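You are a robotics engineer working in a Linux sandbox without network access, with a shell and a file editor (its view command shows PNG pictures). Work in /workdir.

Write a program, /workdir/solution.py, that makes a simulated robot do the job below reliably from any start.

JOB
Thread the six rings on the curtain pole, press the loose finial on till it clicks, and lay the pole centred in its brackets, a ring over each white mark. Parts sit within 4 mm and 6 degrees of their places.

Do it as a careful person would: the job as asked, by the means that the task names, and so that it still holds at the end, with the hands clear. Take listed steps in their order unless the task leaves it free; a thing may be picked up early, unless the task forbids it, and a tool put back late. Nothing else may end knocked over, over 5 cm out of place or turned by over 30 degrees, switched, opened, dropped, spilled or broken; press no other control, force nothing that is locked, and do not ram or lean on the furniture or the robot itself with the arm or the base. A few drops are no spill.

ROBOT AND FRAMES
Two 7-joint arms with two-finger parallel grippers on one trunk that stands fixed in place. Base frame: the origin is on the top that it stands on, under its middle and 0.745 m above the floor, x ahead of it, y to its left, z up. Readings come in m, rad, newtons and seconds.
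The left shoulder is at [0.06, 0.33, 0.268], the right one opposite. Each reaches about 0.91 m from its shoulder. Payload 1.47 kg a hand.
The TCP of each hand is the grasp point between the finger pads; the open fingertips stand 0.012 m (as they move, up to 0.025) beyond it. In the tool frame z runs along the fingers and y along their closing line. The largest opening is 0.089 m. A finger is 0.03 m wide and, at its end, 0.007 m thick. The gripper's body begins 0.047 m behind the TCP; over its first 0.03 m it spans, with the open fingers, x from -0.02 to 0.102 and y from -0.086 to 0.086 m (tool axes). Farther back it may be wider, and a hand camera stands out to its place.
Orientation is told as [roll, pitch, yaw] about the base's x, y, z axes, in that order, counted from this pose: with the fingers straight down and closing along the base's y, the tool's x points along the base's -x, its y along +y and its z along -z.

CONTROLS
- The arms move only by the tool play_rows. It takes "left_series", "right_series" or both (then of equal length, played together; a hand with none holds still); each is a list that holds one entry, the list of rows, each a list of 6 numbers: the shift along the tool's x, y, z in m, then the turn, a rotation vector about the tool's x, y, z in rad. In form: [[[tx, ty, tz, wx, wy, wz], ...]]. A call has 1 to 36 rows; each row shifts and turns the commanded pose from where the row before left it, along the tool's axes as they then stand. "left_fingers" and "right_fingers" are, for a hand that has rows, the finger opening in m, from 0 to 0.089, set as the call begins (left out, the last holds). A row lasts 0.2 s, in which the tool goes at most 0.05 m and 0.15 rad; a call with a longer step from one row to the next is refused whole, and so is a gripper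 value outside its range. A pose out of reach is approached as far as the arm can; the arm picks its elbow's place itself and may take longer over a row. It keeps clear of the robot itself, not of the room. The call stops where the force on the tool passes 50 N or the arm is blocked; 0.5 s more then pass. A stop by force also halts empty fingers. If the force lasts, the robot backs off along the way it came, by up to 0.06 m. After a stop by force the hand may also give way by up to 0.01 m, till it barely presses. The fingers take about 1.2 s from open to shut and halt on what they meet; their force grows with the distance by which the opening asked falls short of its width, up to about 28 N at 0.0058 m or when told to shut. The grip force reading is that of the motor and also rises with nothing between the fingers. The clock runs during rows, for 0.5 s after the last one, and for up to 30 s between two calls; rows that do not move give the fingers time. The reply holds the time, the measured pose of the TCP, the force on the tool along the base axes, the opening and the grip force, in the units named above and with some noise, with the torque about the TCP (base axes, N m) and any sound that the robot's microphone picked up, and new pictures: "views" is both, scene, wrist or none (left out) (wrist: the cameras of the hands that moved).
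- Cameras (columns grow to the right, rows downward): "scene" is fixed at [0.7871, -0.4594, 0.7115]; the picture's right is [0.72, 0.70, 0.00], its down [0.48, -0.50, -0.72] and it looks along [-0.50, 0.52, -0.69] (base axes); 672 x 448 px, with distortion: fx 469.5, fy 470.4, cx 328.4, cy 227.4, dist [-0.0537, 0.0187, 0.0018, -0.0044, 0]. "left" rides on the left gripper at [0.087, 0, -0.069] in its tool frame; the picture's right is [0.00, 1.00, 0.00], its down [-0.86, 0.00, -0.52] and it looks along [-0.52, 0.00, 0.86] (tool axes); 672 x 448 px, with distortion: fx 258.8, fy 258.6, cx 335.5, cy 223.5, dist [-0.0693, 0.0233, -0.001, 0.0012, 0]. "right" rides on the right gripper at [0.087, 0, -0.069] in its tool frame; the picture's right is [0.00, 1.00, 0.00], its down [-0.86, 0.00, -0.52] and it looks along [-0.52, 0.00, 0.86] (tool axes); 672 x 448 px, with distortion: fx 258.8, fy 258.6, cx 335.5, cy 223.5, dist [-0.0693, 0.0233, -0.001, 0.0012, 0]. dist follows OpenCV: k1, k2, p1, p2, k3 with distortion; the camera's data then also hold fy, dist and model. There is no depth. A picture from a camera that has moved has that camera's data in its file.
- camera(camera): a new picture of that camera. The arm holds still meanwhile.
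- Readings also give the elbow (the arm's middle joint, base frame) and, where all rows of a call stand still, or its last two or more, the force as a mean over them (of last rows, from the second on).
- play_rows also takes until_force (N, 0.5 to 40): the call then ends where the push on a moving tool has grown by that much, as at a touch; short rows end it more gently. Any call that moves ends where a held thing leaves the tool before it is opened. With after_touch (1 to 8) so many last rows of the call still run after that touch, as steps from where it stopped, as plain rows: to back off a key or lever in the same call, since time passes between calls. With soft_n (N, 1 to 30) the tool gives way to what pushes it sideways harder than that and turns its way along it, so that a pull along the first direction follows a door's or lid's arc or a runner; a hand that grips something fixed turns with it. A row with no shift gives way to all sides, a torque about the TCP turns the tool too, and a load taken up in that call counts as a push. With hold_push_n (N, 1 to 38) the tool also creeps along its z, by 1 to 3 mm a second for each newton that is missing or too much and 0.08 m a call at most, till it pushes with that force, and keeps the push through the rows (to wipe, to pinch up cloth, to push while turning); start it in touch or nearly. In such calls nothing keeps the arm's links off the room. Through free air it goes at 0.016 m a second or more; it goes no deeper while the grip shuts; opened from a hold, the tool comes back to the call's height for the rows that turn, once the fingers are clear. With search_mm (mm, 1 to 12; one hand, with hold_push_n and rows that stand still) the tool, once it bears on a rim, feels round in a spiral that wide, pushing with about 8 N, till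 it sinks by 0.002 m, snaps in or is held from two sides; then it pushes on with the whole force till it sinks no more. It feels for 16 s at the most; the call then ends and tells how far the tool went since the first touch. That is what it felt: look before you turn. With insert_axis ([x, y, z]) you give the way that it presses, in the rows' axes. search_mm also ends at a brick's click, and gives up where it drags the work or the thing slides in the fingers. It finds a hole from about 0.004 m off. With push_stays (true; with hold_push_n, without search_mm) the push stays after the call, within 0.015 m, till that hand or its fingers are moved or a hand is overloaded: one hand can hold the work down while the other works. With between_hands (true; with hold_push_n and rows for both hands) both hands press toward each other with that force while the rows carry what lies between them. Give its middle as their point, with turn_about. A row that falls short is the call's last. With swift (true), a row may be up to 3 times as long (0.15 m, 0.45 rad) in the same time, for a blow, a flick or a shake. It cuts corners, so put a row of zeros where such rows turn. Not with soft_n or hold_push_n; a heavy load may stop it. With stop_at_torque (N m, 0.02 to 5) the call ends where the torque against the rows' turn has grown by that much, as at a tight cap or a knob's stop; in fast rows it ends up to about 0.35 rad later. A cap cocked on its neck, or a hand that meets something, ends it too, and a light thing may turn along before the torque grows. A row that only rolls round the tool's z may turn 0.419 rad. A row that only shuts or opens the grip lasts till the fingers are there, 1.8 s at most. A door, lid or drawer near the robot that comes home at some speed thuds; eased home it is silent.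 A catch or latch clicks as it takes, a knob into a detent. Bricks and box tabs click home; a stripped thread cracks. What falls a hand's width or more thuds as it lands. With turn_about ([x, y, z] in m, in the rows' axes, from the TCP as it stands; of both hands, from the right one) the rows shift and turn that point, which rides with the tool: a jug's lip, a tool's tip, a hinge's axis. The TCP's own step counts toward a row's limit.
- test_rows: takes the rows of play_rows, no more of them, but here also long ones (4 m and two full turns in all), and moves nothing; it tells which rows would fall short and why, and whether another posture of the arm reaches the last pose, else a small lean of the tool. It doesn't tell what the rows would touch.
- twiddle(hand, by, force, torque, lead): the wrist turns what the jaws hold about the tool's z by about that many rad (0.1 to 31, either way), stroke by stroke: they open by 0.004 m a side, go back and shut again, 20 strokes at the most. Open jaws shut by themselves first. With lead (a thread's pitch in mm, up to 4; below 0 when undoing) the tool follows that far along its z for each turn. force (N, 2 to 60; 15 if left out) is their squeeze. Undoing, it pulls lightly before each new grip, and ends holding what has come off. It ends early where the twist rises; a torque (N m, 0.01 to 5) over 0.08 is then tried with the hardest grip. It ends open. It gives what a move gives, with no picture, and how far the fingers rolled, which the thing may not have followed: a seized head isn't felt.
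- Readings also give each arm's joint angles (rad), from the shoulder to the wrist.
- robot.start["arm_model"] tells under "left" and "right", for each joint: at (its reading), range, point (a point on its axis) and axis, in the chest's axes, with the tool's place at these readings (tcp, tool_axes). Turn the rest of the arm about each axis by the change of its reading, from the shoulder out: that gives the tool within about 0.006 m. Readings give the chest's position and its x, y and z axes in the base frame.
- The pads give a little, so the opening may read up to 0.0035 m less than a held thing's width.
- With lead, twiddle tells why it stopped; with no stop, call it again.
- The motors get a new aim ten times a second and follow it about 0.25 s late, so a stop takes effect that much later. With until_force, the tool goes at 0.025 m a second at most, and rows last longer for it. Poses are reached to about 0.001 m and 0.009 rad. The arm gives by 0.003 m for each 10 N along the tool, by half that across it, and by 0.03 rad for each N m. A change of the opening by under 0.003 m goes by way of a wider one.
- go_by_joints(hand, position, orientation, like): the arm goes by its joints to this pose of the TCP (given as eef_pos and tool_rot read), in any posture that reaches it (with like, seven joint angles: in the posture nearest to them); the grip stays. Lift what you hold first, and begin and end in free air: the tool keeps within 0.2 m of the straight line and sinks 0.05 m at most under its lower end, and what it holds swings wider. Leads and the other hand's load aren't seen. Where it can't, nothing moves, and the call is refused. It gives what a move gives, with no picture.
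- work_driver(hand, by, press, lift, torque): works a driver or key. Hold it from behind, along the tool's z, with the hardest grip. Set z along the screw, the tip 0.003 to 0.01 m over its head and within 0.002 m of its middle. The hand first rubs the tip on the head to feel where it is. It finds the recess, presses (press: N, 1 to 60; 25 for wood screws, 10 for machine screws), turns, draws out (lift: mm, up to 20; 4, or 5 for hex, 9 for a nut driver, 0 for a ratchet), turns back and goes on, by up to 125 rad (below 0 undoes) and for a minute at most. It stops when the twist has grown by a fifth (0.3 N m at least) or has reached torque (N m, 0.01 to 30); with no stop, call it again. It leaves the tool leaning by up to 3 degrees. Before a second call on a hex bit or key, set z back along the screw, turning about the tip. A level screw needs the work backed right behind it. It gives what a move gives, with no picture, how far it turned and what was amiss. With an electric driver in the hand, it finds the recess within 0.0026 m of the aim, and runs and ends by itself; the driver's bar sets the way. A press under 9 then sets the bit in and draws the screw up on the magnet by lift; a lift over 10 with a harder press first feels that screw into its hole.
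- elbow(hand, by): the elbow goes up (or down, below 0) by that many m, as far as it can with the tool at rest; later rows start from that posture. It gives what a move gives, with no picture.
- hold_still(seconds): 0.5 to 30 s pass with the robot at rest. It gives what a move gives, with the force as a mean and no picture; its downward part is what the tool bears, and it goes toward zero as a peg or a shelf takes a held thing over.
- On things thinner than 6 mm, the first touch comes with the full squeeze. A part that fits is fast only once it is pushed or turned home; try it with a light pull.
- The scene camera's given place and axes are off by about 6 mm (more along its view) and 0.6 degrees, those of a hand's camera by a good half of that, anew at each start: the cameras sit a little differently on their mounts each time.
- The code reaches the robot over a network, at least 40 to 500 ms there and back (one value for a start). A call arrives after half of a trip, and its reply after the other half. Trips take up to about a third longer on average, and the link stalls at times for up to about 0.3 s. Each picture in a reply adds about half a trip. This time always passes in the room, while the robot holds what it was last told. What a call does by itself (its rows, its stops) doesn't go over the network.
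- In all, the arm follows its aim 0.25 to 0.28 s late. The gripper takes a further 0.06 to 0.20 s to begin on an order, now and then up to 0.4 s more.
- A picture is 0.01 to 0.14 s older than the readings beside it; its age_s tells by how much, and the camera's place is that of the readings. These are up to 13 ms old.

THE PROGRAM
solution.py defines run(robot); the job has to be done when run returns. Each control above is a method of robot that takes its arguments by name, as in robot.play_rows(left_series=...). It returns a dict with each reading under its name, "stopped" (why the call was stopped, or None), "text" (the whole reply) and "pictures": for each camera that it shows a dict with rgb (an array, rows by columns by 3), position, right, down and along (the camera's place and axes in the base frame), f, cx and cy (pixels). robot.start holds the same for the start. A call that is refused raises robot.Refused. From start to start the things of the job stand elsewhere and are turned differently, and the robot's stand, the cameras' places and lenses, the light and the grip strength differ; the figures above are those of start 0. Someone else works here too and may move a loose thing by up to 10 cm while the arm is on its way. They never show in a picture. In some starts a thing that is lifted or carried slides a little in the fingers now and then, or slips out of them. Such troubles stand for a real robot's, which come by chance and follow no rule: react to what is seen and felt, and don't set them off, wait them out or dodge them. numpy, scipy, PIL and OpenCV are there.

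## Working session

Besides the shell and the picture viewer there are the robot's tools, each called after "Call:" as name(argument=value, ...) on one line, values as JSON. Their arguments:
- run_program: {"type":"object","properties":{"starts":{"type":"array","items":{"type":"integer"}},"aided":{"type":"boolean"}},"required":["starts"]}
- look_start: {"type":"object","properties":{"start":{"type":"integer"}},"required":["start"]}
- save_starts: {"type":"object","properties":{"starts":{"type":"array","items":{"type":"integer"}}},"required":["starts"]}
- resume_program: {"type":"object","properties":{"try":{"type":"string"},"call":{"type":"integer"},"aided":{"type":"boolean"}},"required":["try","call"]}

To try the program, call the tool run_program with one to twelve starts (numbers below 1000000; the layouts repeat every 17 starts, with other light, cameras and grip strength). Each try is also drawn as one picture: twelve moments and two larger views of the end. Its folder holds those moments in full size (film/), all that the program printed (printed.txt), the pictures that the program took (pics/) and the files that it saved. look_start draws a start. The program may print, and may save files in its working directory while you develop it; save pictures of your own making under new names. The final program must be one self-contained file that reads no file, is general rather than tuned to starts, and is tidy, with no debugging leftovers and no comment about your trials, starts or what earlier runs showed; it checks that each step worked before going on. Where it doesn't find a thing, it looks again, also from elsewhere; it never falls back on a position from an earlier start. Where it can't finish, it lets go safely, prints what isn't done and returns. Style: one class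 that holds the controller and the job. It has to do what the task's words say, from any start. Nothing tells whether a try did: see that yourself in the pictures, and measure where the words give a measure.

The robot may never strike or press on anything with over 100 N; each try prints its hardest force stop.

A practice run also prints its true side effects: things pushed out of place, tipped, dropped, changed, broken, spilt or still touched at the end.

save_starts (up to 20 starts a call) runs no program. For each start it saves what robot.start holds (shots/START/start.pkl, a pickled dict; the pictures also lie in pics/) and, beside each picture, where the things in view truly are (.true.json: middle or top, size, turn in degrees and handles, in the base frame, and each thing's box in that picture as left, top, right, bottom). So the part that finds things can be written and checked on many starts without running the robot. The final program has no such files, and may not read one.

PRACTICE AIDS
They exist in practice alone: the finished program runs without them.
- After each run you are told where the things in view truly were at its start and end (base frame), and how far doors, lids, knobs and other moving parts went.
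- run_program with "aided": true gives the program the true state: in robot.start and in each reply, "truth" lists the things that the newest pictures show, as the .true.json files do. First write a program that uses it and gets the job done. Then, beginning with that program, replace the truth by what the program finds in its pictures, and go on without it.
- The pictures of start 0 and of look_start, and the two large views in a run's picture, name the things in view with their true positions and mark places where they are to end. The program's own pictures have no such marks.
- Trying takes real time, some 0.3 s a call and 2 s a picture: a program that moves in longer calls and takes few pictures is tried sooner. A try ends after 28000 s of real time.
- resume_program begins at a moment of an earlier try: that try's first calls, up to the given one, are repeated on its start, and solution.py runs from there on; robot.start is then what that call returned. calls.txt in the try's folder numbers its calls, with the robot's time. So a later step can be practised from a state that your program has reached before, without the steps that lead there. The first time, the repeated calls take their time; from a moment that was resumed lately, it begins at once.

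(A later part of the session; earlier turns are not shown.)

```bash
cd /workdir && wc -l dev/p1.py dev/p2.py dev/dbg.py && cat dev/p1.py
```

```text
  508 dev/p1.py
  808 dev/p2.py
  100 dev/dbg.py
 1416 total
"""Thread six rings on a curtain pole, press its finial on and lay it centred in its brackets.

The left hand spears the row of rings with the pole and holds it while the right hand presses
the finial on. The right hand then spreads the rings over the marks. All places come from the
wrist cameras, which are first calibrated on the batten's marks. Lengths are in metres.
"""
from types import SimpleNamespace

import cv2
import numpy as np
from scipy.spatial.transform import Rotation

X, Y, Z = np.eye(3)
DEG = np.pi / 180

# The robot.
LEFT, RIGHT = 'left', 'right'
SIDE = {LEFT: 1, RIGHT: -1}
SHOULDERS = {hand: np.array([0.06, 0.33 * side, 0.268]) for hand, side in SIDE.items()}
WRIST = 0.247
DOWN = np.diag([-1.0, 1.0, -1.0])
CAMERA = np.array([0.087, 0.0, -0.069])
OPEN = 0.089
FINGERTIP = 0.025
FINGER = np.array([(x, y, z) for x in (-0.015, 0, 0.015) for y in (0.0, 0.008) for z in (0.024, 0.01, -0.01)])
PALM = np.array([(x, y, -0.047) for x in np.linspace(-0.02, 0.102, 7) for y in np.linspace(-0.06, 0.06, 7)])

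# The board and the batten. Places count from the batten's middle. The round parts of a bracket are
# (x, y, z, radius); table, board, batten, ring holders, brackets and rests are blocks (middle, half size).
BOARD_TOP = 0.009
MARK_TOP = 0.0275
MARKS = np.array([-0.175, -0.09, -0.03, 0.03, 0.09, 0.175])
FORK = 0.15
SEAT = 0.075
BRACKET = ([(0.012 * np.cos(a), 0.012 * np.sin(a), 0.03, 0.006) for a in np.arange(12) * 30 * DEG]
           + [(0, 0, z, 0.007) for z in np.arange(0.03, 0.065, 0.005)]
           + [(x, 0, z, 0.006) for x in (-0.009, 0.009) for z in np.arange(0.067, 0.088, 0.005)])
RACK = 0.042 * (np.arange(6) - 2.5)
REST = 0.136
BLOCKS = np.array([(0, 0, 0, 2, 2, 0), (0.05, 0, 0, 0.15, 0.39, BOARD_TOP), (0, 0, 0, 0.03, 0.23, 0.027)]
                  + [(0.05, 0.33, 0, 0.125, 0.03, 0.03)]
                  + [(0, y, 0, 0.016, 0.016, 0.088) for y in (-FORK, FORK)]
                  + [(REST, y, 0, 0.017, 0.008, 0.036) for y in (-0.13, 0.13)])
ROLLS = np.arange(-180, 180) * DEG

# The parts, as rods (from, to, radius), balls and rims (at, radius) and rings (at) on an axis.
# The pole's axis points from its middle to the tip, the finial's from its ball to its mouth.
TIP, COLLAR, BALL = 0.21, 0.192, 0.231
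MOUTH, SOCKET = BALL - COLLAR, TIP - COLLAR
POLE_RADIUS, BALL_RADIUS, RING_RADIUS, TUBE, EYELET = 0.008, 0.017, 0.018, 0.0035, 0.0255
SAG = RING_RADIUS - TUBE - POLE_RADIUS
RING = [('ring', 0)]
BEAD = [('ball', 0, BALL_RADIUS)]
SHAFT = [('rod', -COLLAR, COLLAR, POLE_RADIUS)]
BARE_END = [('rod', COLLAR, TIP - 0.002, POLE_RADIUS), ('rim', TIP, POLE_RADIUS - 0.0005)]
FINIAL = BEAD + [('rod', 0.023, MOUTH - 0.002, 0.0115), ('rim', MOUTH, 0.0113)]
FIXED_END, CAPPED_END = ([('ball', s * BALL, BALL_RADIUS), ('rim', s * COLLAR, 0.0113),
                          ('rod', s * (COLLAR + 0.002), s * (TIP - 0.002), 0.0115)] for s in (-1, 1))

# The patch of table that is searched, as a top view.
CELL = 0.003
GRID = np.stack(np.meshgrid(np.arange(0, 0.8, CELL), np.arange(-0.9, 0.7, CELL), [0], indexing='ij'), -1)[:, :, 0]


# ---------------------------------------------------------------- geometry

def vec(*values):
    return np.array(values, float)


def norm(v):
    return np.linalg.norm(v, axis=-1)


def unit(v):
    return v / (norm(v)[..., None] + 1e-12)


def turn(rotvec):
    return Rotation.from_rotvec(rotvec).as_matrix()


def angle_of(matrix):
    return Rotation.from_matrix(matrix).magnitude()


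def frame(axis, up=None):
    """Axes whose first is the given one and whose third lies toward up."""
    if up is None:
        up = Z if abs(axis[2]) < 0.9 else X
    side = unit(np.cross(up, axis))
    return np.column_stack([axis, side, np.cross(axis, side)])


def circle(axis, count, toward=None, reach=np.pi):
    """Radial and tangential unit vectors round an axis, as far as reach to both sides of a direction."""
    angle = reach * ((np.arange(count)[:, None] + 0.5) * 2 / count - 1)
    _, side, up = frame(axis, toward).T
    return up * np.cos(angle) - side * np.sin(angle), -side * np.cos(angle) - up * np.sin(angle)


def body(origin, axis):
    """The place of a part that is round about one axis."""
    return SimpleNamespace(origin=np.asarray(origin, float), axis=unit(np.asarray(axis, float)))


def facing(yaw, pitch=0.0):
    """Tool axes for a yaw and a lean of the fingers toward the camera's side, in degrees."""
    return turn(Z * yaw * DEG) @ turn(Y * pitch * DEG) @ DOWN


def yaw_and_lean(hand, position, axes):
    """Split tool axes into a lean and a yaw that is counted within the range of the wrist."""
    _, _, qz, qw = Rotation.from_matrix(axes @ DOWN).as_quat()
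    bearing = np.arctan2(*(position - SHOULDERS[hand])[1::-1])
    yaw = bearing + (2 * np.arctan2(qz, qw) - bearing) % (2 * np.pi)
    return yaw, Rotation.from_matrix(turn(-Z * yaw) @ axes @ DOWN).as_rotvec(), yaw - bearing


def elbow_room(hand, position, axes):
    """The shift of the tool away from the shoulder that keeps the elbow from folding back toward the walls."""
    wrist = position - WRIST * axes[:, 2]
    outward = (wrist - SHOULDERS[hand]) * (1, 1, 0)
    least = np.interp(wrist[2], (0.28, 0.4, 0.55), (0.23, 0.31, 0.35)) + 0.04 * (hand == LEFT)
    return unit(outward) * max(least - norm(outward), 0)


# ---------------------------------------------------------------- pictures

def ramp(values, low, high):
    return np.clip((values - low) / (high - low), 0, 1).astype(np.float32)


def thin(image, width):
    """How far each pixel stands out as part of something narrower than so many pixels."""
    return cv2.morphologyEx(image, cv2.MORPH_TOPHAT, np.ones((width, width), np.uint8))


def make_view(camera, picture, balance=None):
    """A picture with its camera and with maps of how much each pixel looks like brass, wire, ring wood or a mark.

    Colours count from balance, the hue of the blue board, which is read from the picture if it is not given.
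    """
    rgb = picture['rgb'].astype(np.float32)
    log = np.log(cv2.GaussianBlur(rgb, (0, 0), 0.6) + 4)
    red, blue = log[..., 0] - log[..., 1], log[..., 2] - log[..., 1]
    if balance is None:
        bright = rgb[..., 1] > np.percentile(rgb[..., 1], 30)
        board = bright & (red < np.percentile(red[bright], 3) + 0.08)
        balance = np.median(red[board]), np.median(blue[board])
    red, blue = red - balance[0], blue - balance[1]
    brass = ramp(-blue - 1.6 * np.maximum(red - 0.4, 0), 0.65, 0.95)
    gleam = cv2.morphologyEx(brass, cv2.MORPH_CLOSE, np.ones((11, 11), np.uint8)) * ramp(rgb[..., 0], 200, 230)
    maps = dict(brass=np.maximum(brass, gleam),
                wire=ramp(thin(-blue, 7), 0.1, 0.55),
                wood=ramp(red + 0.25 * (blue + 0.55), 0.47, 0.62),
                white=ramp(thin(log[..., 2], 15), 0.3, 1.3))
    return SimpleNamespace(camera=camera, rgb=rgb, maps=maps, balance=balance, eye=vec(*picture['position']),
                           axes=np.column_stack([picture['right'], picture['down'], picture['along']]),
                           focal=vec(picture['f'], picture.get('fy', picture['f'])),
                           centre=vec(picture['cx'], picture['cy']), dist=picture.get('dist', np.zeros(5)))


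def remounted(view, error):
    """The view with its camera shifted and turned by six numbers in its own axes."""
    return SimpleNamespace(**{**vars(view), 'eye': view.eye + view.axes @ error[:3],
                              'axes': view.axes @ turn(error[3:])})


def seen_from(view, position, axes):
    """The view with its camera given in the axes of a tool."""
    return SimpleNamespace(**{**vars(view), 'eye': (view.eye - position) @ axes, 'axes': axes.T @ view.axes})


def project(view, points):
    local = (points - view.eye) @ view.axes
    depth = np.maximum(local[..., 2], 1e-3)
    x, y = np.clip(local[..., 0] / depth, -3, 3), np.clip(local[..., 1] / depth, -3, 3)
    k1, k2, p1, p2, k3 = view.dist
    r2 = x * x + y * y
    gain = np.maximum(1 + r2 * (k1 + r2 * (k2 + r2 * k3)), 0.7)
    return view.centre + view.focal * np.stack([x * gain + 2 * p1 * x * y + p2 * (r2 + 2 * x * x),
                                                y * gain + 2 * p2 * x * y + p1 * (r2 + 2 * y * y)], -1)


def in_picture(view, pixels):
    return np.all((pixels >= 3) & (pixels <= vec(*view.rgb.shape[1::-1]) - 4), -1)


def sample(image, pixels):
    pixels = pixels.astype(np.float32)
    return cv2.remap(image, pixels[..., 0], pixels[..., 1], cv2.INTER_LINEAR)


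def without(view, points, radii):
    """The view with balls round these points blanked."""
    keep = np.ones(view.rgb.shape[:2], np.float32)
    for point, radius in zip(points, np.broadcast_to(radii, len(points))):
        if (point - view.eye) @ view.axes[:, 2] > 0.03:
            edge = project(view, point + radius * circle(unit(view.eye - point), 12)[0])
            cv2.fillConvexPoly(keep, np.round(edge).astype(np.int32), 0)
    return SimpleNamespace(**{**vars(view), 'maps': {name: like * keep for name, like in view.maps.items()}})


def match(view, colour, height, inside, outside, step=2):
    """Find a flat pattern of points in the view: its score, middle and heading (within 90 degrees of x)."""
    top = cv2.GaussianBlur(sample(view.maps[colour], project(view, GRID + height * Z)), (0, 0), 0.6)
    points = np.array(inside + outside) / CELL
    weights = np.r_[np.full(len(inside), 1 / len(inside)), np.full(len(outside), -1 / len(outside))]
    half = int(norm(points).max()) + 1
    best = (-np.inf, None, None)
    for heading in np.arange(-90, 90, step) * DEG:
        kernel = np.zeros((2 * half + 1, 2 * half + 1), np.float32)
        np.add.at(kernel, tuple(np.round(turn(Z * heading)[:2, :2] @ points.T).astype(int) + half), weights)
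        scores = cv2.filter2D(top, -1, kernel, borderType=cv2.BORDER_CONSTANT)
        if scores.max() > best[0]:
            best = (scores.max(), GRID[np.unravel_index(scores.argmax(), scores.shape)] + height * Z, heading)
    return best


# ---------------------------------------------------------------- outlines

def outline(eye, centres, tangents, radius):
    """Where a tube through these centres ends as seen from the eye, and the outward normals there."""
    toward = eye - centres
    toward = toward - tangents * (toward * tangents).sum(-1, keepdims=True)
    lean = np.minimum(radius / norm(toward), 1)[..., None]
    normals = unit(toward) * lean + np.cross(tangents, unit(toward)) * np.sqrt(1 - lean ** 2)
    return centres + radius * normals, normals


def silhouette(eye, origin, axis, shape):
    """Outline points and normals of a shape, of a ring only on its near side. origin may be a stack of places."""
    parts = []
    for kind, at, *size in shape:
        centre = origin[..., None, :] + at * axis
        toward = unit(eye - centre.reshape(-1, 3).mean(0))
        if kind == 'rod':
            steps = np.linspace(0, size[0] - at, int(abs(size[0] - at) / 0.003) + 2)[:, None]
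            parts += [outline(eye, centre + steps * axis, sense * axis, size[1]) for sense in (1, -1)]
        elif kind == 'ball':
            parts.append(outline(eye, centre, circle(toward, 48)[1], size[0]))
        elif kind == 'rim':
            radial, tangents = circle(axis, 32)
            parts.append(outline(eye, centre + size[0] * radial, tangents * np.sign((eye - centre) @ axis)[..., None], 0))
        else:
            radial, tangents = circle(axis, 24, toward, 100 * DEG)
            parts += [outline(eye, centre + RING_RADIUS * radial, sense * tangents, TUBE) for sense in (1, -1)]
    return tuple(np.concatenate(part, -2) for part in zip(*parts))


def contrast(views, colour, shape, origins, axis):
    """For each origin, how much more of the colour lies just inside the shape's outline than just outside."""
    total, count = 0, 0
    for view in views:
        points, normals = silhouette(view.eye, np.reshape(origins, (-1, 3)), axis, shape)
        inner, outer = project(view, points - 0.003 * normals), project(view, points + 0.002 * normals)
        seen = in_picture(view, inner) & in_picture(view, outer)
        total = total + ((sample(view.maps[colour], inner) - sample(view.maps[colour], outer)) * seen).sum(1)
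        count = count + seen.sum(1)
    return total / np.sqrt(np.maximum(count, 1) * max(count.max(), 0.3 * points.shape[1]))


def best_place(views, colour, shape, origins, axes):
    """The body with the highest contrast among these origins and axes, and that contrast."""
    origins = np.reshape(origins, (-1, 3))
    scores = np.array([contrast(views, colour, shape, origins, axis) for axis in axes])
    i, k = np.unravel_index(scores.argmax(), scores.shape)
    return body(origins[k], axes[i]), scores[i, k]


def best_of(finds):
    """Of several pairs of a thing and its score, the best."""
    return max(finds, key=lambda find: find[1])


def find_edges(view, pixels, normals, colour, span):
    """Along each normal, the offset of the edge where the colour ends, and how sure it is."""
    steps = np.arange(-span - 2, span + 2.01, 0.5)
    at = pixels[:, None] + steps[:, None] * normals[:, None]
    rgb, like = sample(view.rgb, at), sample(view.maps[colour], at)
    slope = norm(rgb[:, 2:] - rgb[:, :-2])
    slope = (slope[:, :-2] + 2 * slope[:, 1:-1] + slope[:, 2:]) / 4
    fall, steps = np.maximum(like[:, :-8] - like[:, 8:], 0), steps[4:-4]
    best = (np.sqrt(slope[:, 2:-2]) * fall * np.exp(-0.5 * (steps / span) ** 2)).argmax(1)
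    rows = np.arange(len(pixels))
    peak = slope[rows[:, None], best[:, None] + np.arange(5)]
    peak = np.maximum(peak - 0.5 * peak.max(1, keepdims=True), 0) + 1e-6
    offsets = steps[best] + peak @ np.linspace(-1, 1, 5) / peak.sum(1)
    return offsets, ramp(fall[rows, best], 0.2, 0.6) * in_picture(view, pixels)


def adjust(outlines, sigma, colour, spans):
    """Fit corrections x, each expected within its sigma, so that outlines(x) lie on edges of the colour.

    outlines(x) lists (view, points, normals). Returns x and the share of points in sight that met an edge.
    """
    def pixels(scaled):
        return np.vstack([project(view, points) for view, points, _ in outlines(scaled * sigma)])

    sigma = np.asarray(sigma, float)
    x, ones = np.zeros(len(sigma)), np.eye(len(sigma))
    for span in spans:
        edges, normals, in_sight = [], [], 0
        for view, points, planes in outlines(x * sigma):
            at = project(view, points)
            normals.append(unit((planes @ view.axes)[:, :2]))
            edges.append(find_edges(view, at, normals[-1], colour, span))
            in_sight += in_picture(view, at).sum()
        (offsets, sure), normals, base = np.hstack(edges), np.vstack(normals), pixels(x)
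        slopes = np.column_stack([((pixels(x + 1e-3 * one) - base) * normals).sum(1) / 1e-3 for one in ones])
        step = np.zeros(len(x))
        for scale in np.geomspace(2 * span, max(1.0, span / 4), 6):
            weighted = slopes.T * sure / (1 + ((offsets - slopes @ step) / scale) ** 2) ** 2
            step = np.linalg.solve(weighted @ slopes + ones, weighted @ offsets - x)
        x += step
    return x * sigma, ((sure > 0.3) & (np.abs(offsets - slopes @ step) < 1.2)).sum() / max(in_sight, 20)


def refine(views, colour, shape, guess, shift, tilt, spans, axes=None):
    """Fit a body's outline. shift (along these axes) and tilt (sideways, up) say how far off the guess may be."""
    own = frame(guess.axis, None if axes is None else axes[:, 2])
    axes = own if axes is None else axes
    inset = 0.0005 if colour == 'brass' else 0.0

    def placed(x):
        return body(guess.origin + axes @ x[:3], guess.axis + own[:, 1:] @ x[3:5])

    def outlines(x):
        part = placed(x)
        found = [(view, *silhouette(view.eye, part.origin, part.axis, shape)) for view in views]
        return [(view, points - (inset + x[5]) * normals, normals) for view, points, normals in found]

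    x, support = adjust(outlines, [*np.broadcast_to(shift, 3), *np.broadcast_to(tilt, 2), 0.0002], colour, spans)
    return placed(x), support


# ---------------------------------------------------------------- the things of the job

def see_batten(view):
    """The batten's rough middle and heading, from its marks."""
    across = np.linspace(-0.02, 0.02, 5)
    score, middle, heading = match(view, 'white', MARK_TOP, [(x, y) for y in MARKS for x in across],
                                   [(x, y + d) for y in MARKS for x in across for d in (-0.012, 0.012)])
    return vec(*middle[:2], heading) if score > 0.25 else None


def fit_batten(views, batten, spans, calibrate=()):
    """Refine the batten's x, y and heading, and with them the mounts of the cameras that are named."""
    edge = [(x, 0.002 * s, -s, 0) for s in (1, -1) for x in np.linspace(-0.021, 0.021, 8)]
    edge += [(0.025 * s, y, 0, s) for s in (1, -1) for y in (-0.0004, 0, 0.0004)]
    points = np.array([(x, y + mark, MARK_TOP) for mark in MARKS for x, y, _, _ in edge])
    tangents = np.array([(tx, ty, 0) for _ in MARKS for _, _, tx, ty in edge], float)

    def mounts(x):
        return dict(zip(calibrate, x[3:].reshape(-1, 6)))

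    def outlines(x):
        axes = turn(Z * (batten[2] + x[2]))
        placed = points @ axes.T + vec(*(batten[:2] + x[:2]), 0)
        seen = [remounted(view, mounts(x).get(view.camera, np.zeros(6))) for view in views]
        return [(view, *outline(view.eye, placed, tangents @ axes.T, 0.0)) for view in seen]

    x, support = adjust(outlines, [0.01, 0.01, 0.03] + ([0.003] * 3 + [0.008] * 3) * len(calibrate), 'white', spans)
    return batten + x[:3], mounts(x), support


def see_rack(view):
    """The rough place of the row of rings."""
    across = np.linspace(-0.012, 0.012, 5)
    score, middle, heading = match(view, 'wood', BOARD_TOP + 1.8 * RING_RADIUS, [(x, y) for x in RACK for y in across],
                                   [(x + d, y) for x in RACK for y in across for d in (-0.021, 0.021)], 3)
    return body((*middle[:2], BOARD_TOP + RING_RADIUS + TUBE), turn(Z * heading) @ X) if score > 0.25 else None


def fit_rack(views, guess):
    """The row of standing rings, and how many of them are seen in it."""
    shape = [('ring', at) for at in RACK]
    steps = np.arange(-0.012, 0.0121, 0.002)
    rack, _ = best_place(views, 'wood', shape, [guess.origin + (x, y, 0) for x in steps for y in steps], [guess.axis])
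    rack, _ = refine(views, 'wood', shape, rack, (0.003, 0.003, 1e-5), (0.03, 1e-5), (4, 3, 2))
    return rack, contrast(views, 'wood', RING, rack.origin + RACK[:, None] * rack.axis, rack.axis)


def see_pole(view, height):
    """The pole's rough middle and line."""
    along = np.arange(-0.21, 0.211, 0.01)
    score, middle, heading = match(view, 'brass', height, [(0, y) for y in along],
                                   [(x, y) for y in along for x in (-0.024, 0.024)])
    return body(middle, turn(Z * heading) @ Y) if score > 0.3 else None


def fit_pole(views, guess, far_end):
    """The pole near a rough line: first two stretches of its shaft, then its ends. None if it isn't there."""
    side = frame(guess.axis)[:, 1]
    stretches = []
    for at in (-0.11, 0.11):
        origins = [(guess.origin + at * guess.axis + x * side) * (1, 1, 0) + z * Z
                   for x in np.arange(-0.051, 0.052, 0.003) for z in np.arange(0.014, 0.11, 0.003)]
        stretches.append(best_place(views, 'brass', [('rod', -0.05, 0.05, POLE_RADIUS)], origins, [guess.axis])[0])
    line = body((stretches[0].origin + stretches[1].origin) / 2, stretches[1].origin - stretches[0].origin)
    line, _ = refine(views, 'brass', SHAFT, line, (1e-5, 0.005, 0.005), 0.05, (8, 4, 2))
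    origins = line.origin + np.arange(-0.1, 0.1, 0.002)[:, None] * line.axis
    senses = (1,) if far_end is CAPPED_END else (1, -1)
    pole, score = best_place(views, 'brass', FIXED_END + far_end, origins, [s * line.axis for s in senses])
    pole, support = refine(views, 'brass', SHAFT + FIXED_END + far_end, pole, 0.003, 0.02, (4, 2, 2))
    pole.score, pole.support = score, support
    return pole if score > 0.25 and support > 0.4 else None


def fit_held_pole(views, guess, far_end, pivot):
    """The pole in a hand, in which it may have slid, or tipped about the pivot, and how much of it is seen there."""
    def refined(start, doubt):
        pole, support = refine(views, 'brass', SHAFT + ends, start, 0.005, 0.05, (10, 6, 3, 2, 2))
        return pole, support - doubt

    ends = FIXED_END + far_end
    tips = (turn(pivot.axis * angle * DEG) for angle in np.arange(-24, 24.1, 1.5))
    tipped, _ = best_of(best_place(views, 'brass', SHAFT + ends, pivot.origin + tip @ (guess.origin - pivot.origin),
                                   [tip @ guess.axis]) for tip in tips)
    pole, support = best_of([refined(guess, 0), refined(tipped, 0.01)])
    slides = np.arange(-0.03, 0.031, 0.002)[:, None] * pole.axis
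    slid, _ = best_place(views, 'brass', ends, pole.origin + slides, [pole.axis])
    return best_of([(pole, support), refined(slid, 0.04)])


def tube_of(ring, toward=None, reach=np.pi):
    """Points in a ring's wood."""
    return ring.origin + RING_RADIUS * circle(ring.axis, 48, toward, reach)[0]


def fit_rings(views, pole):
    """The rings on the pole, from its fixed finial to its tip. Each is sought in what the others leave unexplained."""
    places = np.arange(-COLLAR, TIP, 0.0015)
    origins = pole.origin + places[:, None] * pole.axis
    origins[:, 2] = np.maximum(origins[:, 2] - SAG, BOARD_TOP + RING_RADIUS + TUBE)
    axes = [turn(Z * skew * DEG) @ pole.axis for skew in (0, -15, 15, -30, 30)]
    rings, rest, free = [], views, np.ones(len(places), bool)
    for _ in MARKS:
        guess, score = best_place(rest, 'wood', RING, origins[free], axes)
        if score < 0.15:
            break
        ring, _ = refine(views, 'wood', RING, guess, (0.003, 0.001, 0.001), 0.2, (4, 3, 2, 2))
        ring.place, ring.score = (ring.origin - pole.origin) @ pole.axis, score
        rings.append(ring)
        free &= np.abs(places - ring.place) > 1.7 * TUBE
        rest = [without(view, tube_of(ring, unit(view.eye - ring.origin), 100 * DEG), TUBE + 0.001) for view in rest]
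    return sorted(rings, key=lambda ring: ring.place)


def eyelet_scores(views, ring):
    """For each of the ROLLS of a ring from hanging with its eyelet down, how clearly the eyelet is seen there."""
    _, side, up = frame(ring.axis).T
    centres = ring.origin + EYELET * (np.sin(ROLLS)[:, None] * side - np.cos(ROLLS)[:, None] * up)
    radial = circle(ring.axis, 16)[0]
    scores = 0
    for view in views:
        wire, beside = (sample(view.maps['wire'], project(view, centres[:, None] + radius * radial)).mean(1)
                        for radius in (0.0033, 0.0065))
        scores = scores + np.maximum(wire - beside, 0)
    return scores


def fit_eyelets(views, rings):
    """Give each ring its roll, which is sought near the roll that they have in common."""
    views = [without(view, np.vstack([tube_of(ring) for ring in rings]), TUBE + 0.0003) for view in views]
    scores = np.array([eyelet_scores(views, ring) for ring in rings])
    common = ROLLS[scores.sum(0).argmax()]
    for ring, own in zip(rings, scores * (np.cos(ROLLS - common) > np.cos(40 * DEG))):
        ring.roll = ROLLS[own.argmax()] if own.max() > 0.25 else common
        ring.roll_score = own.max()


def see_finial(view):
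    """The rough place of the most compact patch of brass."""
    radial = circle(Z, 12)[0][:, :2]
    score, middle, _ = match(view, 'brass', 0.04, [p for r in (0.005, 0.012) for p in r * radial],
                             list(0.034 * radial), 180)
    return middle if score > 0.35 else None


def fit_finial(views, guess):
    """The finial, standing or lying, near a rough place."""
    steps = np.arange(-0.045, 0.046, 0.003)
    origins = [(guess[0] + x, guess[1] + y, z) for x in steps for y in steps for z in np.arange(0.017, 0.07, 0.004)]
    ball, score = best_place(views, 'brass', BEAD, origins, [Z])
    ball, _ = refine(views, 'brass', BEAD, ball, 0.004, 1e-5, (5, 3, 2))
    if ball.origin[2] > MOUTH - 0.004:
        axes, tilt = [-Z], 1e-5
    else:
        axes, tilt = [unit(way - dip * Z) for way in circle(Z, 60)[0] for dip in (0.15, 0.4, -0.1)], 0.1
    finial, _ = best_place(views, 'brass', FINIAL[1:], ball.origin, axes)
    finial, support = refine(views, 'brass', FINIAL, finial, 0.002, tilt, (4, 2, 2))
    finial.score, finial.support = score, support
    return finial if score > 0.45 else None


def fit_held_finial(own, others, guess):
    """The finial in a hand, from its own camera, in which only the background changes, and from other views."""
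    view = SimpleNamespace(**{**vars(own[0]), 'maps': {'brass': np.minimum(*(seen.maps['brass'] for seen in own))}})
    views, steps = [view] + others, np.arange(-0.008, 0.0081, 0.002)
    ball, _ = best_place(views, 'brass', BEAD, [guess.origin + (x, 0, z) for x in steps for z in steps], [Z])
    tilts = np.tan(np.arange(-52, 53, 4) * DEG)
    finial, _ = best_place(views, 'brass', FINIAL[1:], ball.origin,
                           [unit(frame(guess.axis) @ (1, side, up)) for side in tilts for up in tilts])
    finial, support = refine(views, 'brass', FINIAL, finial, 0.002, 0.1, (6, 4, 3, 2, 2))
    finial.support = support
    return finial if support > 0.25 else None
```

```bash
cd /workdir && sed -n 1,480p dev/p2.py
```

```text
def ring_aims(places, shift):
    """The places on the pole nearest to the marks that the rings can slide to while it lies shifted so."""
    stops = vec(-COLLAR - 0.003, -FORK - shift, FORK - shift, COLLAR + 0.003)
    bays = np.searchsorted(stops[1:3], places)
    aims = np.clip(MARKS, stops[bays] + 0.013, stops[bays + 1] - 0.013)
    for bay in range(3):
        group = np.flatnonzero(bays == bay)
        for k in group[1:]:
            aims[k] = max(aims[k], aims[k - 1] + 0.025)
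        for n, k in enumerate(group[::-1]):
            aims[k] = min(aims[k], stops[bay + 1] - 0.013 - 0.025 * n)
    return aims


def strays(places):
    """Which rings would be on the wrong side of a bracket, or on one, if the pole lay centred."""
    beyond = (np.abs(places) - FORK) * np.where(np.abs(MARKS) > FORK, 1, -1)
    return (beyond < 0.011) | ((np.abs(MARKS) > FORK) & (places * MARKS < 0))


def choose_shift(places, failed):
    """How far off centre to lay the pole: not at all once every ring is on its own side of the brackets."""
    def cost(shift):
        room = np.abs(np.abs(places + shift) - FORK).min()
        crowding = 1000 * max(0.0115 - room, 0) + 100 * max(0.015 - room, 0)
        doubt = 0.6 * sum(abs(shift - other) < 0.01 for other in failed)
        if strays(places).any():
            return crowding + doubt + strays(ring_aims(places, shift)).sum() - 5 * abs(shift)
        return crowding + doubt + 110 * abs(shift)

    return min(np.arange(-32, 33) / 1000, key=cost)


def stroke(axes, about, angle):
    """Tool axes at the start and end of a turn by that angle, which lies mostly on its positive side."""
    return [turn(about * (0.2 * abs(angle) + part * angle)) @ axes for part in (-0.5, 0.5)]


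# ---------------------------------------------------------------- the robot at work

class CurtainPoleJob:
    """The controller and the job. A step that goes wrong raises RuntimeError and is tried again."""

    def __init__(self, robot):
        self.robot = robot
        self.readings = dict(robot.start)
        self.mounts = {}
        self.balances = {}
        self.batten = None
        self.held = {LEFT: None, RIGHT: None}
        self.rack = None
        self.pole = None
        self.finial = None
        self.finial_grip = None
        self.ring_places = None
        self.bank = 0.0
        self.failed_shifts = []
        self.clicked = False
        self.capped = False
        self.laid = False
        self.rollings = 0
        self.ring_passes = 0
        self.setbacks = 0

    # ------------------------------------------------------------ moving

    def call(self, control, **arguments):
        """Use a control, keep its readings and notice what has left a hand."""
        try:
            reply = getattr(self.robot, control)(**arguments)
        except self.robot.Refused as refusal:
            raise RuntimeError(f'the robot refused a move ({refusal})') from refusal
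        self.readings.update(reply)
        self.clicked |= 'snap' in reply['text'] or 'click' in reply['text']
        for hand, part in self.held.items():
            if part and self.readings[hand + '_width'] < 0.6 * part.width:
                self.held[hand] = None
                raise RuntimeError(f'the {hand} hand lost what it held')
        return reply

    def pose(self, hand):
        axes = Rotation.from_euler('xyz', self.readings[hand + '_tool_rot']).as_matrix() @ DOWN
        return vec(*self.readings[hand + '_eef_pos']), axes

    def at(self, x, y, z):
        """A place given from the batten's middle: ahead, to the left, and above the table."""
        return vec(*self.batten[:2], 0) + self.heading() @ vec(x, y, z)

    def heading(self):
        return turn(Z * self.batten[2])

    def way(self, hand, goal, axes, point):
        """The straight way of a point of the tool, turning as the wrist allows: length, angle and poses along it."""
        position, start_axes = self.pose(hand)
        start = position + start_axes @ point
        yaw0, lean0, _ = yaw_and_lean(hand, position, start_axes)
        yaw1, lean1, _ = yaw_and_lean(hand, goal - axes @ point, axes)
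        swing = abs(yaw1 - yaw0) + norm(lean1 - lean0)

        def pose_at(part):
            turned = turn(Z * (yaw0 + part * (yaw1 - yaw0))) @ turn(lean0 + part * (lean1 - lean0)) @ DOWN
            return start + part * (goal - start) - turned @ point, turned

        return norm(goal - start) + swing * norm(point), swing, pose_at

    def rows_to(self, hand, goal, axes, point, step):
        length, swing, pose_at = self.way(hand, goal, axes, point)
        count = int(max(length / step, swing / min(0.14, 0.03 + 3 * step))) + 1
        poses = [self.pose(hand)] + [pose_at((k + 1) / count) for k in range(count)]
        return [[*((there - here) @ now).tolist(), *Rotation.from_matrix(now.T @ then).as_rotvec().tolist()]
                for (here, now), (there, then) in zip(poses, poses[1:])] + [[0.0] * 6]

    def miss(self, hand, goal, axes, point):
        position, now = self.pose(hand)
        return norm(position + now @ point - goal) + 0.15 * angle_of(now.T @ axes)

    def play(self, hand, rows, **options):
        """Play any number of rows. Returns False where something felt in the hand ended them."""
        for first in range(0, len(rows), 36):
            stop = self.call('play_rows', **{hand + '_series': [rows[first:first + 36]]}, **options)['stopped']
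            if stop and ('as was asked' in stop or 'left the tool' in stop):
                return False
            if stop:
                raise RuntimeError(f'the {hand} arm was stopped ({stop})')
        return True

    def raise_elbow(self, hand):
        """Put the elbow back up where it has swung out to one side."""
        position, axes = self.pose(hand)
        across = unit(np.cross(Z, position - WRIST * axes[:, 2] - SHOULDERS[hand]))
        if abs((self.readings[hand + '_elbow'] - SHOULDERS[hand]) @ across) > 0.035:
            self.call('elbow', hand=hand, by=0.2)

    def cruise(self, hand, goal, axes, point, step, options):
        """Cover all but the last stretch of a long way, keeping the elbow up and in front."""
        for _ in range(8):
            length, swing, pose_at = self.way(hand, goal, axes, point)
            stretches = np.ceil(max(length / 0.22, swing / 1.0))
            if length > 0.1 or swing > 0.5:
                self.raise_elbow(hand)
            if stretches < 2:
                return
            position, turned = pose_at(1 / stretches)
            position = position + elbow_room(hand, position, turned)
            self.play(hand, self.rows_to(hand, position, turned, 0 * Z, step)[:-1], **options)

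    def move(self, hand, goal, axes=None, point=0 * Z, step=0.045, touch=None, fingers=None, exact=False, strict=True):
        """Take a point of the tool to the goal. Returns False where a touch of that many newtons ended the move.

        One reading may be noise, so a touch counts once it is felt again at the same place.
        """
        axes = self.pose(hand)[1] if axes is None else axes
        options = {} if fingers is None else {hand + '_fingers': fingers}
        if touch:
            options['until_force'] = touch
        elif step > 0.02:
            self.cruise(hand, goal, axes, point, step, options)
        touches = []
        for _ in range(3 if exact else 1):
            while not self.play(hand, self.rows_to(hand, goal, axes, point, step), **options):
                touches.append(self.pose(hand)[0])
                if len(touches) > 3 or (len(touches) > 1 and norm(touches[-1] - touches[-2]) < 0.0025):
                    return False
            if touches or self.miss(hand, goal, axes, point) < 0.0005:
                break
        if strict and self.miss(hand, goal, axes, point) > 0.02:
            raise RuntimeError(f'the {hand} arm fell short')
        return True

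    def shift(self, hand, by, **options):
        return self.move(hand, self.pose(hand)[0] + by, **options)

    def rise(self, hand, step):
        """Lift the hand from among the things."""
        position, axes = self.pose(hand)
        if position[2] < 0.125:
            above = position * (1, 1, 0) + 0.15 * Z
            self.move(hand, above + elbow_room(hand, above, axes), step=step, strict=False)

    def travel(self, hand, goal, axes, point=0 * Z, **options):
        self.rise(hand, 0.02)
        return self.move(hand, goal, axes, point, **options)

    def park(self, hand):
        """Take a hand out of the other one's way. A pole that it holds down in the ring holders stays there."""
        if hand == RIGHT or not self.held[LEFT]:
            self.travel(hand, self.at(0.12 + 0.02 * SIDE[hand], SIDE[hand] * 0.42, 0.25), facing(180), strict=False,
                        step=0.03 if self.held[hand] else 0.045)
        elif self.where_held(LEFT).origin[2] > 0.06:
            self.hold_pole_aside()

    def hold_pole_aside(self):
        self.lift_pole(0.21)
        self.carry(self.at(0.15 if self.capped else 0.11, 0.33, 0.235), self.heading() @ X * np.sign(self.held[LEFT].axis[0]))

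    def set_fingers(self, hand, opening):
        self.call('play_rows', **{hand + '_series': [[[0.0] * 6]], hand + '_fingers': opening})
        return self.readings[hand + '_width']

    def release(self, hand, opening):
        """Open the fingers and draw them back."""
        self.held[hand] = None
        self.set_fingers(hand, opening)
        self.shift(hand, -0.06 * self.pose(hand)[1][:, 2], step=0.02)

    def note_held(self, hand, part):
        """Keep a part's place in the axes of the hand that holds it."""
        position, axes = self.pose(hand)
        self.held[hand] = body((part.origin - position) @ axes, part.axis @ axes)
        self.held[hand].width = self.readings[hand + '_width']

    def where_held(self, hand):
        position, axes = self.pose(hand)
        return body(position + axes @ self.held[hand].origin, axes @ self.held[hand].axis)

    # ------------------------------------------------------------ looking

    def look(self, camera):
        view = make_view(camera, self.call('camera', camera=camera)['pictures'][camera], self.balances.get(camera))
        return remounted(view, self.mounts.get(camera, np.zeros(6)))

    def look_from(self, hand, eye, axes):
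        eye = eye + elbow_room(hand, eye - axes @ CAMERA, axes)
        self.travel(hand, eye, axes, CAMERA, strict=False, fingers=None if self.held[hand] else OPEN)
        return self.look(hand)

    def look_over(self, hand, eye, yaw=180, pitch=0):
        """A picture from a place and at a yaw that count from the batten."""
        return self.look_from(hand, self.at(*eye), self.heading() @ facing(yaw, pitch))

    def search(self, hand, near=None):
        """Overviews from one place after another, the first above where the thing should be."""
        if near is not None:
            yield self.look_from(hand, vec(near[0] + 0.08, near[1], 0.32), facing(180))
        for x, y in ((0.16, 0.3), (0.16, 0.0), (0.04, 0.4), (0.02, 0.1), (0.12, -0.15)):
            yield self.look_over(hand, (x, SIDE[hand] * y, 0.36))
        yield self.look('scene')

    def find_batten(self):
        for x, y in ((0.46, -0.12), (0.52, -0.28), (0.5, 0.02), (0.38, -0.12), (0.6, -0.15)):
            view = self.look_from(RIGHT, vec(x, y, 0.38), facing(180))
            guess = see_batten(view)
            if guess is not None:
                batten, _, support = fit_batten([view], guess, (8, 5, 3, 2))
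                if support > 0.4:
                    self.batten, self.balances[RIGHT] = batten, view.balance
                    return
        raise RuntimeError('the batten was not found')

    def check_batten(self, views):
        """Follow the batten, which is loose, in pictures that show most of its marks."""
        batten, _, support = fit_batten(views, self.batten, (6, 3, 2))
        if support < 0.35:
            self.park(LEFT)
            self.find_batten()
            raise RuntimeError('the batten was no longer where it had been')
        self.batten = batten

    def survey(self):
        """Turn both hands to the middle of their range, find the batten and calibrate the cameras on its marks."""
        for hand, position in ((RIGHT, [0.38, -0.5, 0.28]), (LEFT, [0.42, 0.25, 0.28])):
            self.call('go_by_joints', hand=hand, position=position, orientation=[0.0, 0.0, np.pi],
                      like=[0, 0, 0, 2.1, 0, 1.2, 0])
        self.find_batten()
        views = []
        for hand in (RIGHT, LEFT):
            views.append(self.look_over(hand, (0.05, 0, 0.3)))
            self.balances[hand] = views[-1].balance
            views += [self.look_over(hand, (0.01, -0.12, 0.23), 90), self.look_over(hand, (0.14, 0, 0.22), 180, -20),
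                      self.look_over(hand, (0.01, 0.12, 0.23), 270)]
            self.park(hand)
        batten, mounts, support = fit_batten(views, self.batten, (10, 10, 6, 4, 2, 2), (LEFT, RIGHT))
        if support < 0.5:
            raise RuntimeError('the cameras could not be calibrated')
        self.batten, self.mounts = batten, mounts

    def find_rack(self, hand):
        """The row of six standing rings, with its axis pointing to the robot."""
        stands = {LEFT: (((0.0, 0.0, 0.2), 270), ((0.14, -0.02, 0.2), 180)),
                  RIGHT: (((0.0, -0.14, 0.2), 90), ((0.08, -0.2, 0.17), 120))}
        for view in self.search(hand, self.at(0.05, 0.3 if hand == LEFT else 0.15, 0)):
            guess = see_rack(view)
            if guess is None:
                continue
            close = [self.look_from(hand, guess.origin + eye, facing(yaw)) for eye, yaw in stands[hand]]
            rack, scores = fit_rack(close, guess)
            rack.scores = scores
            if scores.min() > 0.2:
                rack.axis = -rack.axis
                return rack
        raise RuntimeError('six rings standing in a row were not found')

    def far_end(self):
        return CAPPED_END if self.capped else BARE_END

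    def find_pole(self, hand):
        """Find the pole wherever it lies. Returns the pictures that it was measured in."""
        for view in self.search(hand, self.at(0.1, 0, 0) if self.pole is None else self.pole.origin):
            guess = see_pole(view, 0.04)
            if guess is None:
                continue
            yaw = np.degrees(np.arctan2(-guess.axis[0], guess.axis[1]))
            axes, ahead = facing(180 + yaw), turn(Z * yaw * DEG) @ X
            middle = guess.origin * (1, 1, 0) + SIDE[hand] * 0.03 * guess.axis
            views = [self.look_from(hand, middle + x * ahead + z * Z, axes) for x, z in ((0.11, 0.27), (0.0, 0.31))]
            pole = fit_pole(views, guess, self.far_end())
            if pole:
                self.pole = pole
                return views
        raise RuntimeError('the pole was not found')

    def find_rings(self, views):
        rings = fit_rings(views, self.pole)
        if len(rings) < len(MARKS):
            raise RuntimeError(f'only {len(rings)} rings were seen on the pole')
        self.ring_places = np.array([ring.place for ring in rings])
        return rings

    def loose_brass(self, view, margin):
        """The view without the brass of the brackets and the pole, and a margin round them."""
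        pole = self.where_held(LEFT) if self.held[LEFT] else self.pole
        places = np.arange(-BALL, BALL if self.capped else TIP, 0.004)
        radii = np.select([np.abs(places) > TIP + 0.012, np.abs(places) > COLLAR], [BALL_RADIUS, 0.012], POLE_RADIUS)
        view = without(view, pole.origin + places[:, None] * pole.axis, radii + margin)
        parts = np.array([(x, fork + y, z, radius) for fork in (-FORK, FORK) for x, y, z, radius in BRACKET])
        return without(view, np.array([self.at(*part[:3]) for part in parts]), parts[:, 3] + margin)

    def find_finial(self):
        for view in self.search(RIGHT, self.at(0.06, -0.27, 0) if self.finial is None else self.finial.origin):
            guess = see_finial(self.loose_brass(view, 0.004))
            if guess is None:
                continue
            views = [self.loose_brass(self.look_from(RIGHT, guess * (1, 1, 0) + eye, facing(180)), 0.002)
                     for eye in ((0.13, 0.07, 0.2), (0.1, -0.07, 0.21))]
            finial = fit_finial(views, guess)
            if finial:
                self.finial = finial
                return
        raise RuntimeError('the loose finial was not found')

    def measure_held_pole(self, views):
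        """Find how the pole now sits in the left hand, in which it may have slid or tipped."""
        pole = self.where_held(LEFT)
        grip = pole.origin - self.held[LEFT].origin @ self.held[LEFT].axis * pole.axis
        pole, support = fit_held_pole(views, pole, self.far_end(), body(grip, self.pose(LEFT)[1][:, 1]))
        pole.support = support
        if support < 0.15:
            raise RuntimeError('the pole was not seen in the hand')
        self.note_held(LEFT, pole)
        self.pole = pole
        return pole

    # ------------------------------------------------------------ the pole

    def free_stretch(self, balance):
        """The place on the pole near its balance point where rings leave room for the fingers."""
        places = np.arange(-0.115, 0.116, 0.002)
        room = np.abs(places[:, None] - self.ring_places).min(1)
        return places[np.argmax(np.minimum(room, 0.036) - 0.05 * np.abs(places - balance))]

    def grasp_axes(self, hand, place, lean):
        """The place on the pole, tool axes across it with the camera toward its fixed finial, and the grip's depth."""
        spot = self.pole.origin + place * self.pole.axis
        axes = frame(self.pole.axis) @ facing(0, lean)
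        if self.capped and abs(yaw_and_lean(hand, spot, axes)[2] - np.pi) > 150 * DEG:
            axes = frame(-self.pole.axis) @ facing(0, lean)
        room = (spot[2] - BOARD_TOP - 0.002) / np.cos(lean * DEG) - 0.015 * np.tan(lean * DEG)
        return spot, axes, max(0.0155 if lean else 0.008, FINGERTIP - room)

    def reach_round_pole(self, hand, place, lean):
        """Bring the open fingers round the pole, after a last look that it is still there."""
        spot, axes, depth = self.grasp_axes(hand, place, lean)
        self.travel(hand, spot + 0.05 * Z, axes, (depth + 0.05) * Z, fingers=0.034)
        self.move(hand, spot, axes, (depth + 0.05) * Z, step=0.02)
        view = self.look(hand)
        pole, support = refine([view], 'brass', SHAFT + FIXED_END + self.far_end(), self.pole,
                               (0.001, 0.003, 0.0002), (0.01, 0.001), (8, 4, 2))
        pole.support = support
        if support < 0.25 or norm(pole.origin - self.pole.origin) > 0.005:
            raise RuntimeError('the pole is no longer where it was')
        self.pole = pole
        spot, axes, depth = self.grasp_axes(hand, place, lean)
        self.move(hand, spot, axes, (depth + 0.035) * Z, step=0.01, exact=True)
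        if not self.move(hand, spot, axes, depth * Z, step=0.004, touch=4) \
                and self.miss(hand, spot, axes, depth * Z) > 0.006:
            self.shift(hand, -0.05 * axes[:, 2], step=0.02)
            raise RuntimeError('the fingers met something beside the pole')
        return spot, axes, depth

    def shut_on_pole(self, hand):
        if not 0.012 < self.set_fingers(hand, 0.0) < 0.019:
            self.release(hand, 0.034)
            raise RuntimeError('the fingers missed the pole')

    def take_pole(self):
        """Pick the pole up with the left hand; a bare one far back and leaning, so that all rings fit on in reach."""
        bare = self.ring_places is None
        self.reach_round_pole(LEFT, -0.07 if bare else self.free_stretch(0 if self.capped else -0.04), 28 if bare else 0)
        self.shut_on_pole(LEFT)
        self.note_held(LEFT, self.pole)
        self.laid, self.bank, self.failed_shifts = False, 0.0, []
        self.shift(LEFT, (0.15 - self.pole.origin[2]) * Z, step=0.012)

    def carry(self, middle, axis, step=0.025, **options):
        """Take the held pole's middle to a place and its axis to a direction, with the hand banked to its left."""
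        grip, axis = self.held[LEFT], unit(axis)
        axes = frame(axis) @ turn(-X * self.bank) @ frame(grip.axis, -Z).T
        place = -grip.origin @ grip.axis
        try:
            return self.move(LEFT, middle + place * axis, axes, grip.origin + place * grip.axis, step, **options)
        finally:
            if self.held[LEFT]:
                self.pole = self.where_held(LEFT)

    def lift_pole(self, height):
        """Raise the held pole straight up, slowly at first, to at least that height."""
        pole = self.where_held(LEFT)
        for level, step in ((0.07, 0.005), (height, 0.015)):
            if pole.origin[2] < level - 0.01:
                self.carry(pole.origin * (1, 1, 0) + level * Z, pole.axis * (1, 1, 0), step)

    def put_pole_down(self):
        self.lift_pole(0.21)
        self.turn_pole_to_the_left()
        self.carry(self.at(REST, 0, 0.21), self.heading() @ Y)
        self.carry(self.at(REST, 0, 0.035), self.heading() @ Y, 0.005, touch=3)
        self.release(LEFT, 0.034)

    def turn_pole_to_the_left(self):
        """Swing a tip that points to the right round by the robot's side, high enough for a pole that tips."""
        if self.where_held(LEFT).axis[1] < -0.5:
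            self.carry(self.at(0.1, 0.1, 0.21), self.heading() @ -X)

    def aim_pole(self, tip, lift, step, **options):
        """Hold the pole in line with the row of rings, its tip at that place in the row and so much above it."""
        rack = self.rack
        return self.carry(rack.origin + (tip - TIP) * rack.axis + (0.0025 + lift) * Z, rack.axis, step, **options)

    def thread_rings(self):
        """Push the pole's tip through the whole row of rings as they stand in their holders."""
        if not self.held[LEFT]:
            self.park(RIGHT)
            self.rack = self.find_rack(LEFT)
            self.find_pole(LEFT)
            self.take_pole()
        elif self.where_held(LEFT).origin[2] < 0.06:
            self.aim_pole(RACK[0] - 0.025, 0, 0.005)
        self.aim_pole(RACK[0] - 0.025, 0.11, 0.025)
        self.look_from_side(self.rack)
        self.measure_held_pole([self.look(RIGHT), self.look(LEFT)])
        self.aim_pole(RACK[0] - 0.025, 0.035, 0.015)
        rack = self.rack
        centres = rack.origin - RACK[:, None] * rack.axis
        for tip in (RACK[0] - 0.015, RACK[2] + 0.015, RACK[5] + 0.034):
            views = [self.look(RIGHT), self.look(LEFT)]
            self.dbg = contrast(views[:1], 'wood', RING, centres, rack.axis)
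            if self.dbg.min() < 0.15:
                self.aim_pole(RACK[0] - 0.025, 0, 0.005)
                self.rack = self.find_rack(RIGHT)
                raise RuntimeError('the rings were no longer where they had been')
            pole = self.measure_held_pole(views)
            self.aim_pole((pole.origin - rack.origin) @ rack.axis + TIP, 0, 0.008, exact=True)
            if not self.aim_pole(tip, 0, 0.005, touch=3):
                raise RuntimeError('the pole met a ring')
        views = [self.look(RIGHT), self.look(LEFT)]
        pole = self.measure_held_pole(views)
        places = (centres - pole.origin) @ pole.axis
        off_axis = norm(centres - pole.origin - places[:, None] * pole.axis)
        self.dbg = contrast(views[:1], 'wood', RING, centres, rack.axis), off_axis
        if off_axis.max() > SAG + 0.001 or places.max() > COLLAR - 0.008:
            raise RuntimeError('the pole is not through all rings')
        self.ring_places = np.sort(places)

    def look_from_side(self, rack):
        axes = frame(-rack.axis)
        self.travel(RIGHT, rack.origin + axes @ vec(0.11, -0.28, 0.16), axes @ facing(90, -32), CAMERA,
                    strict=False, fingers=OPEN)
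```

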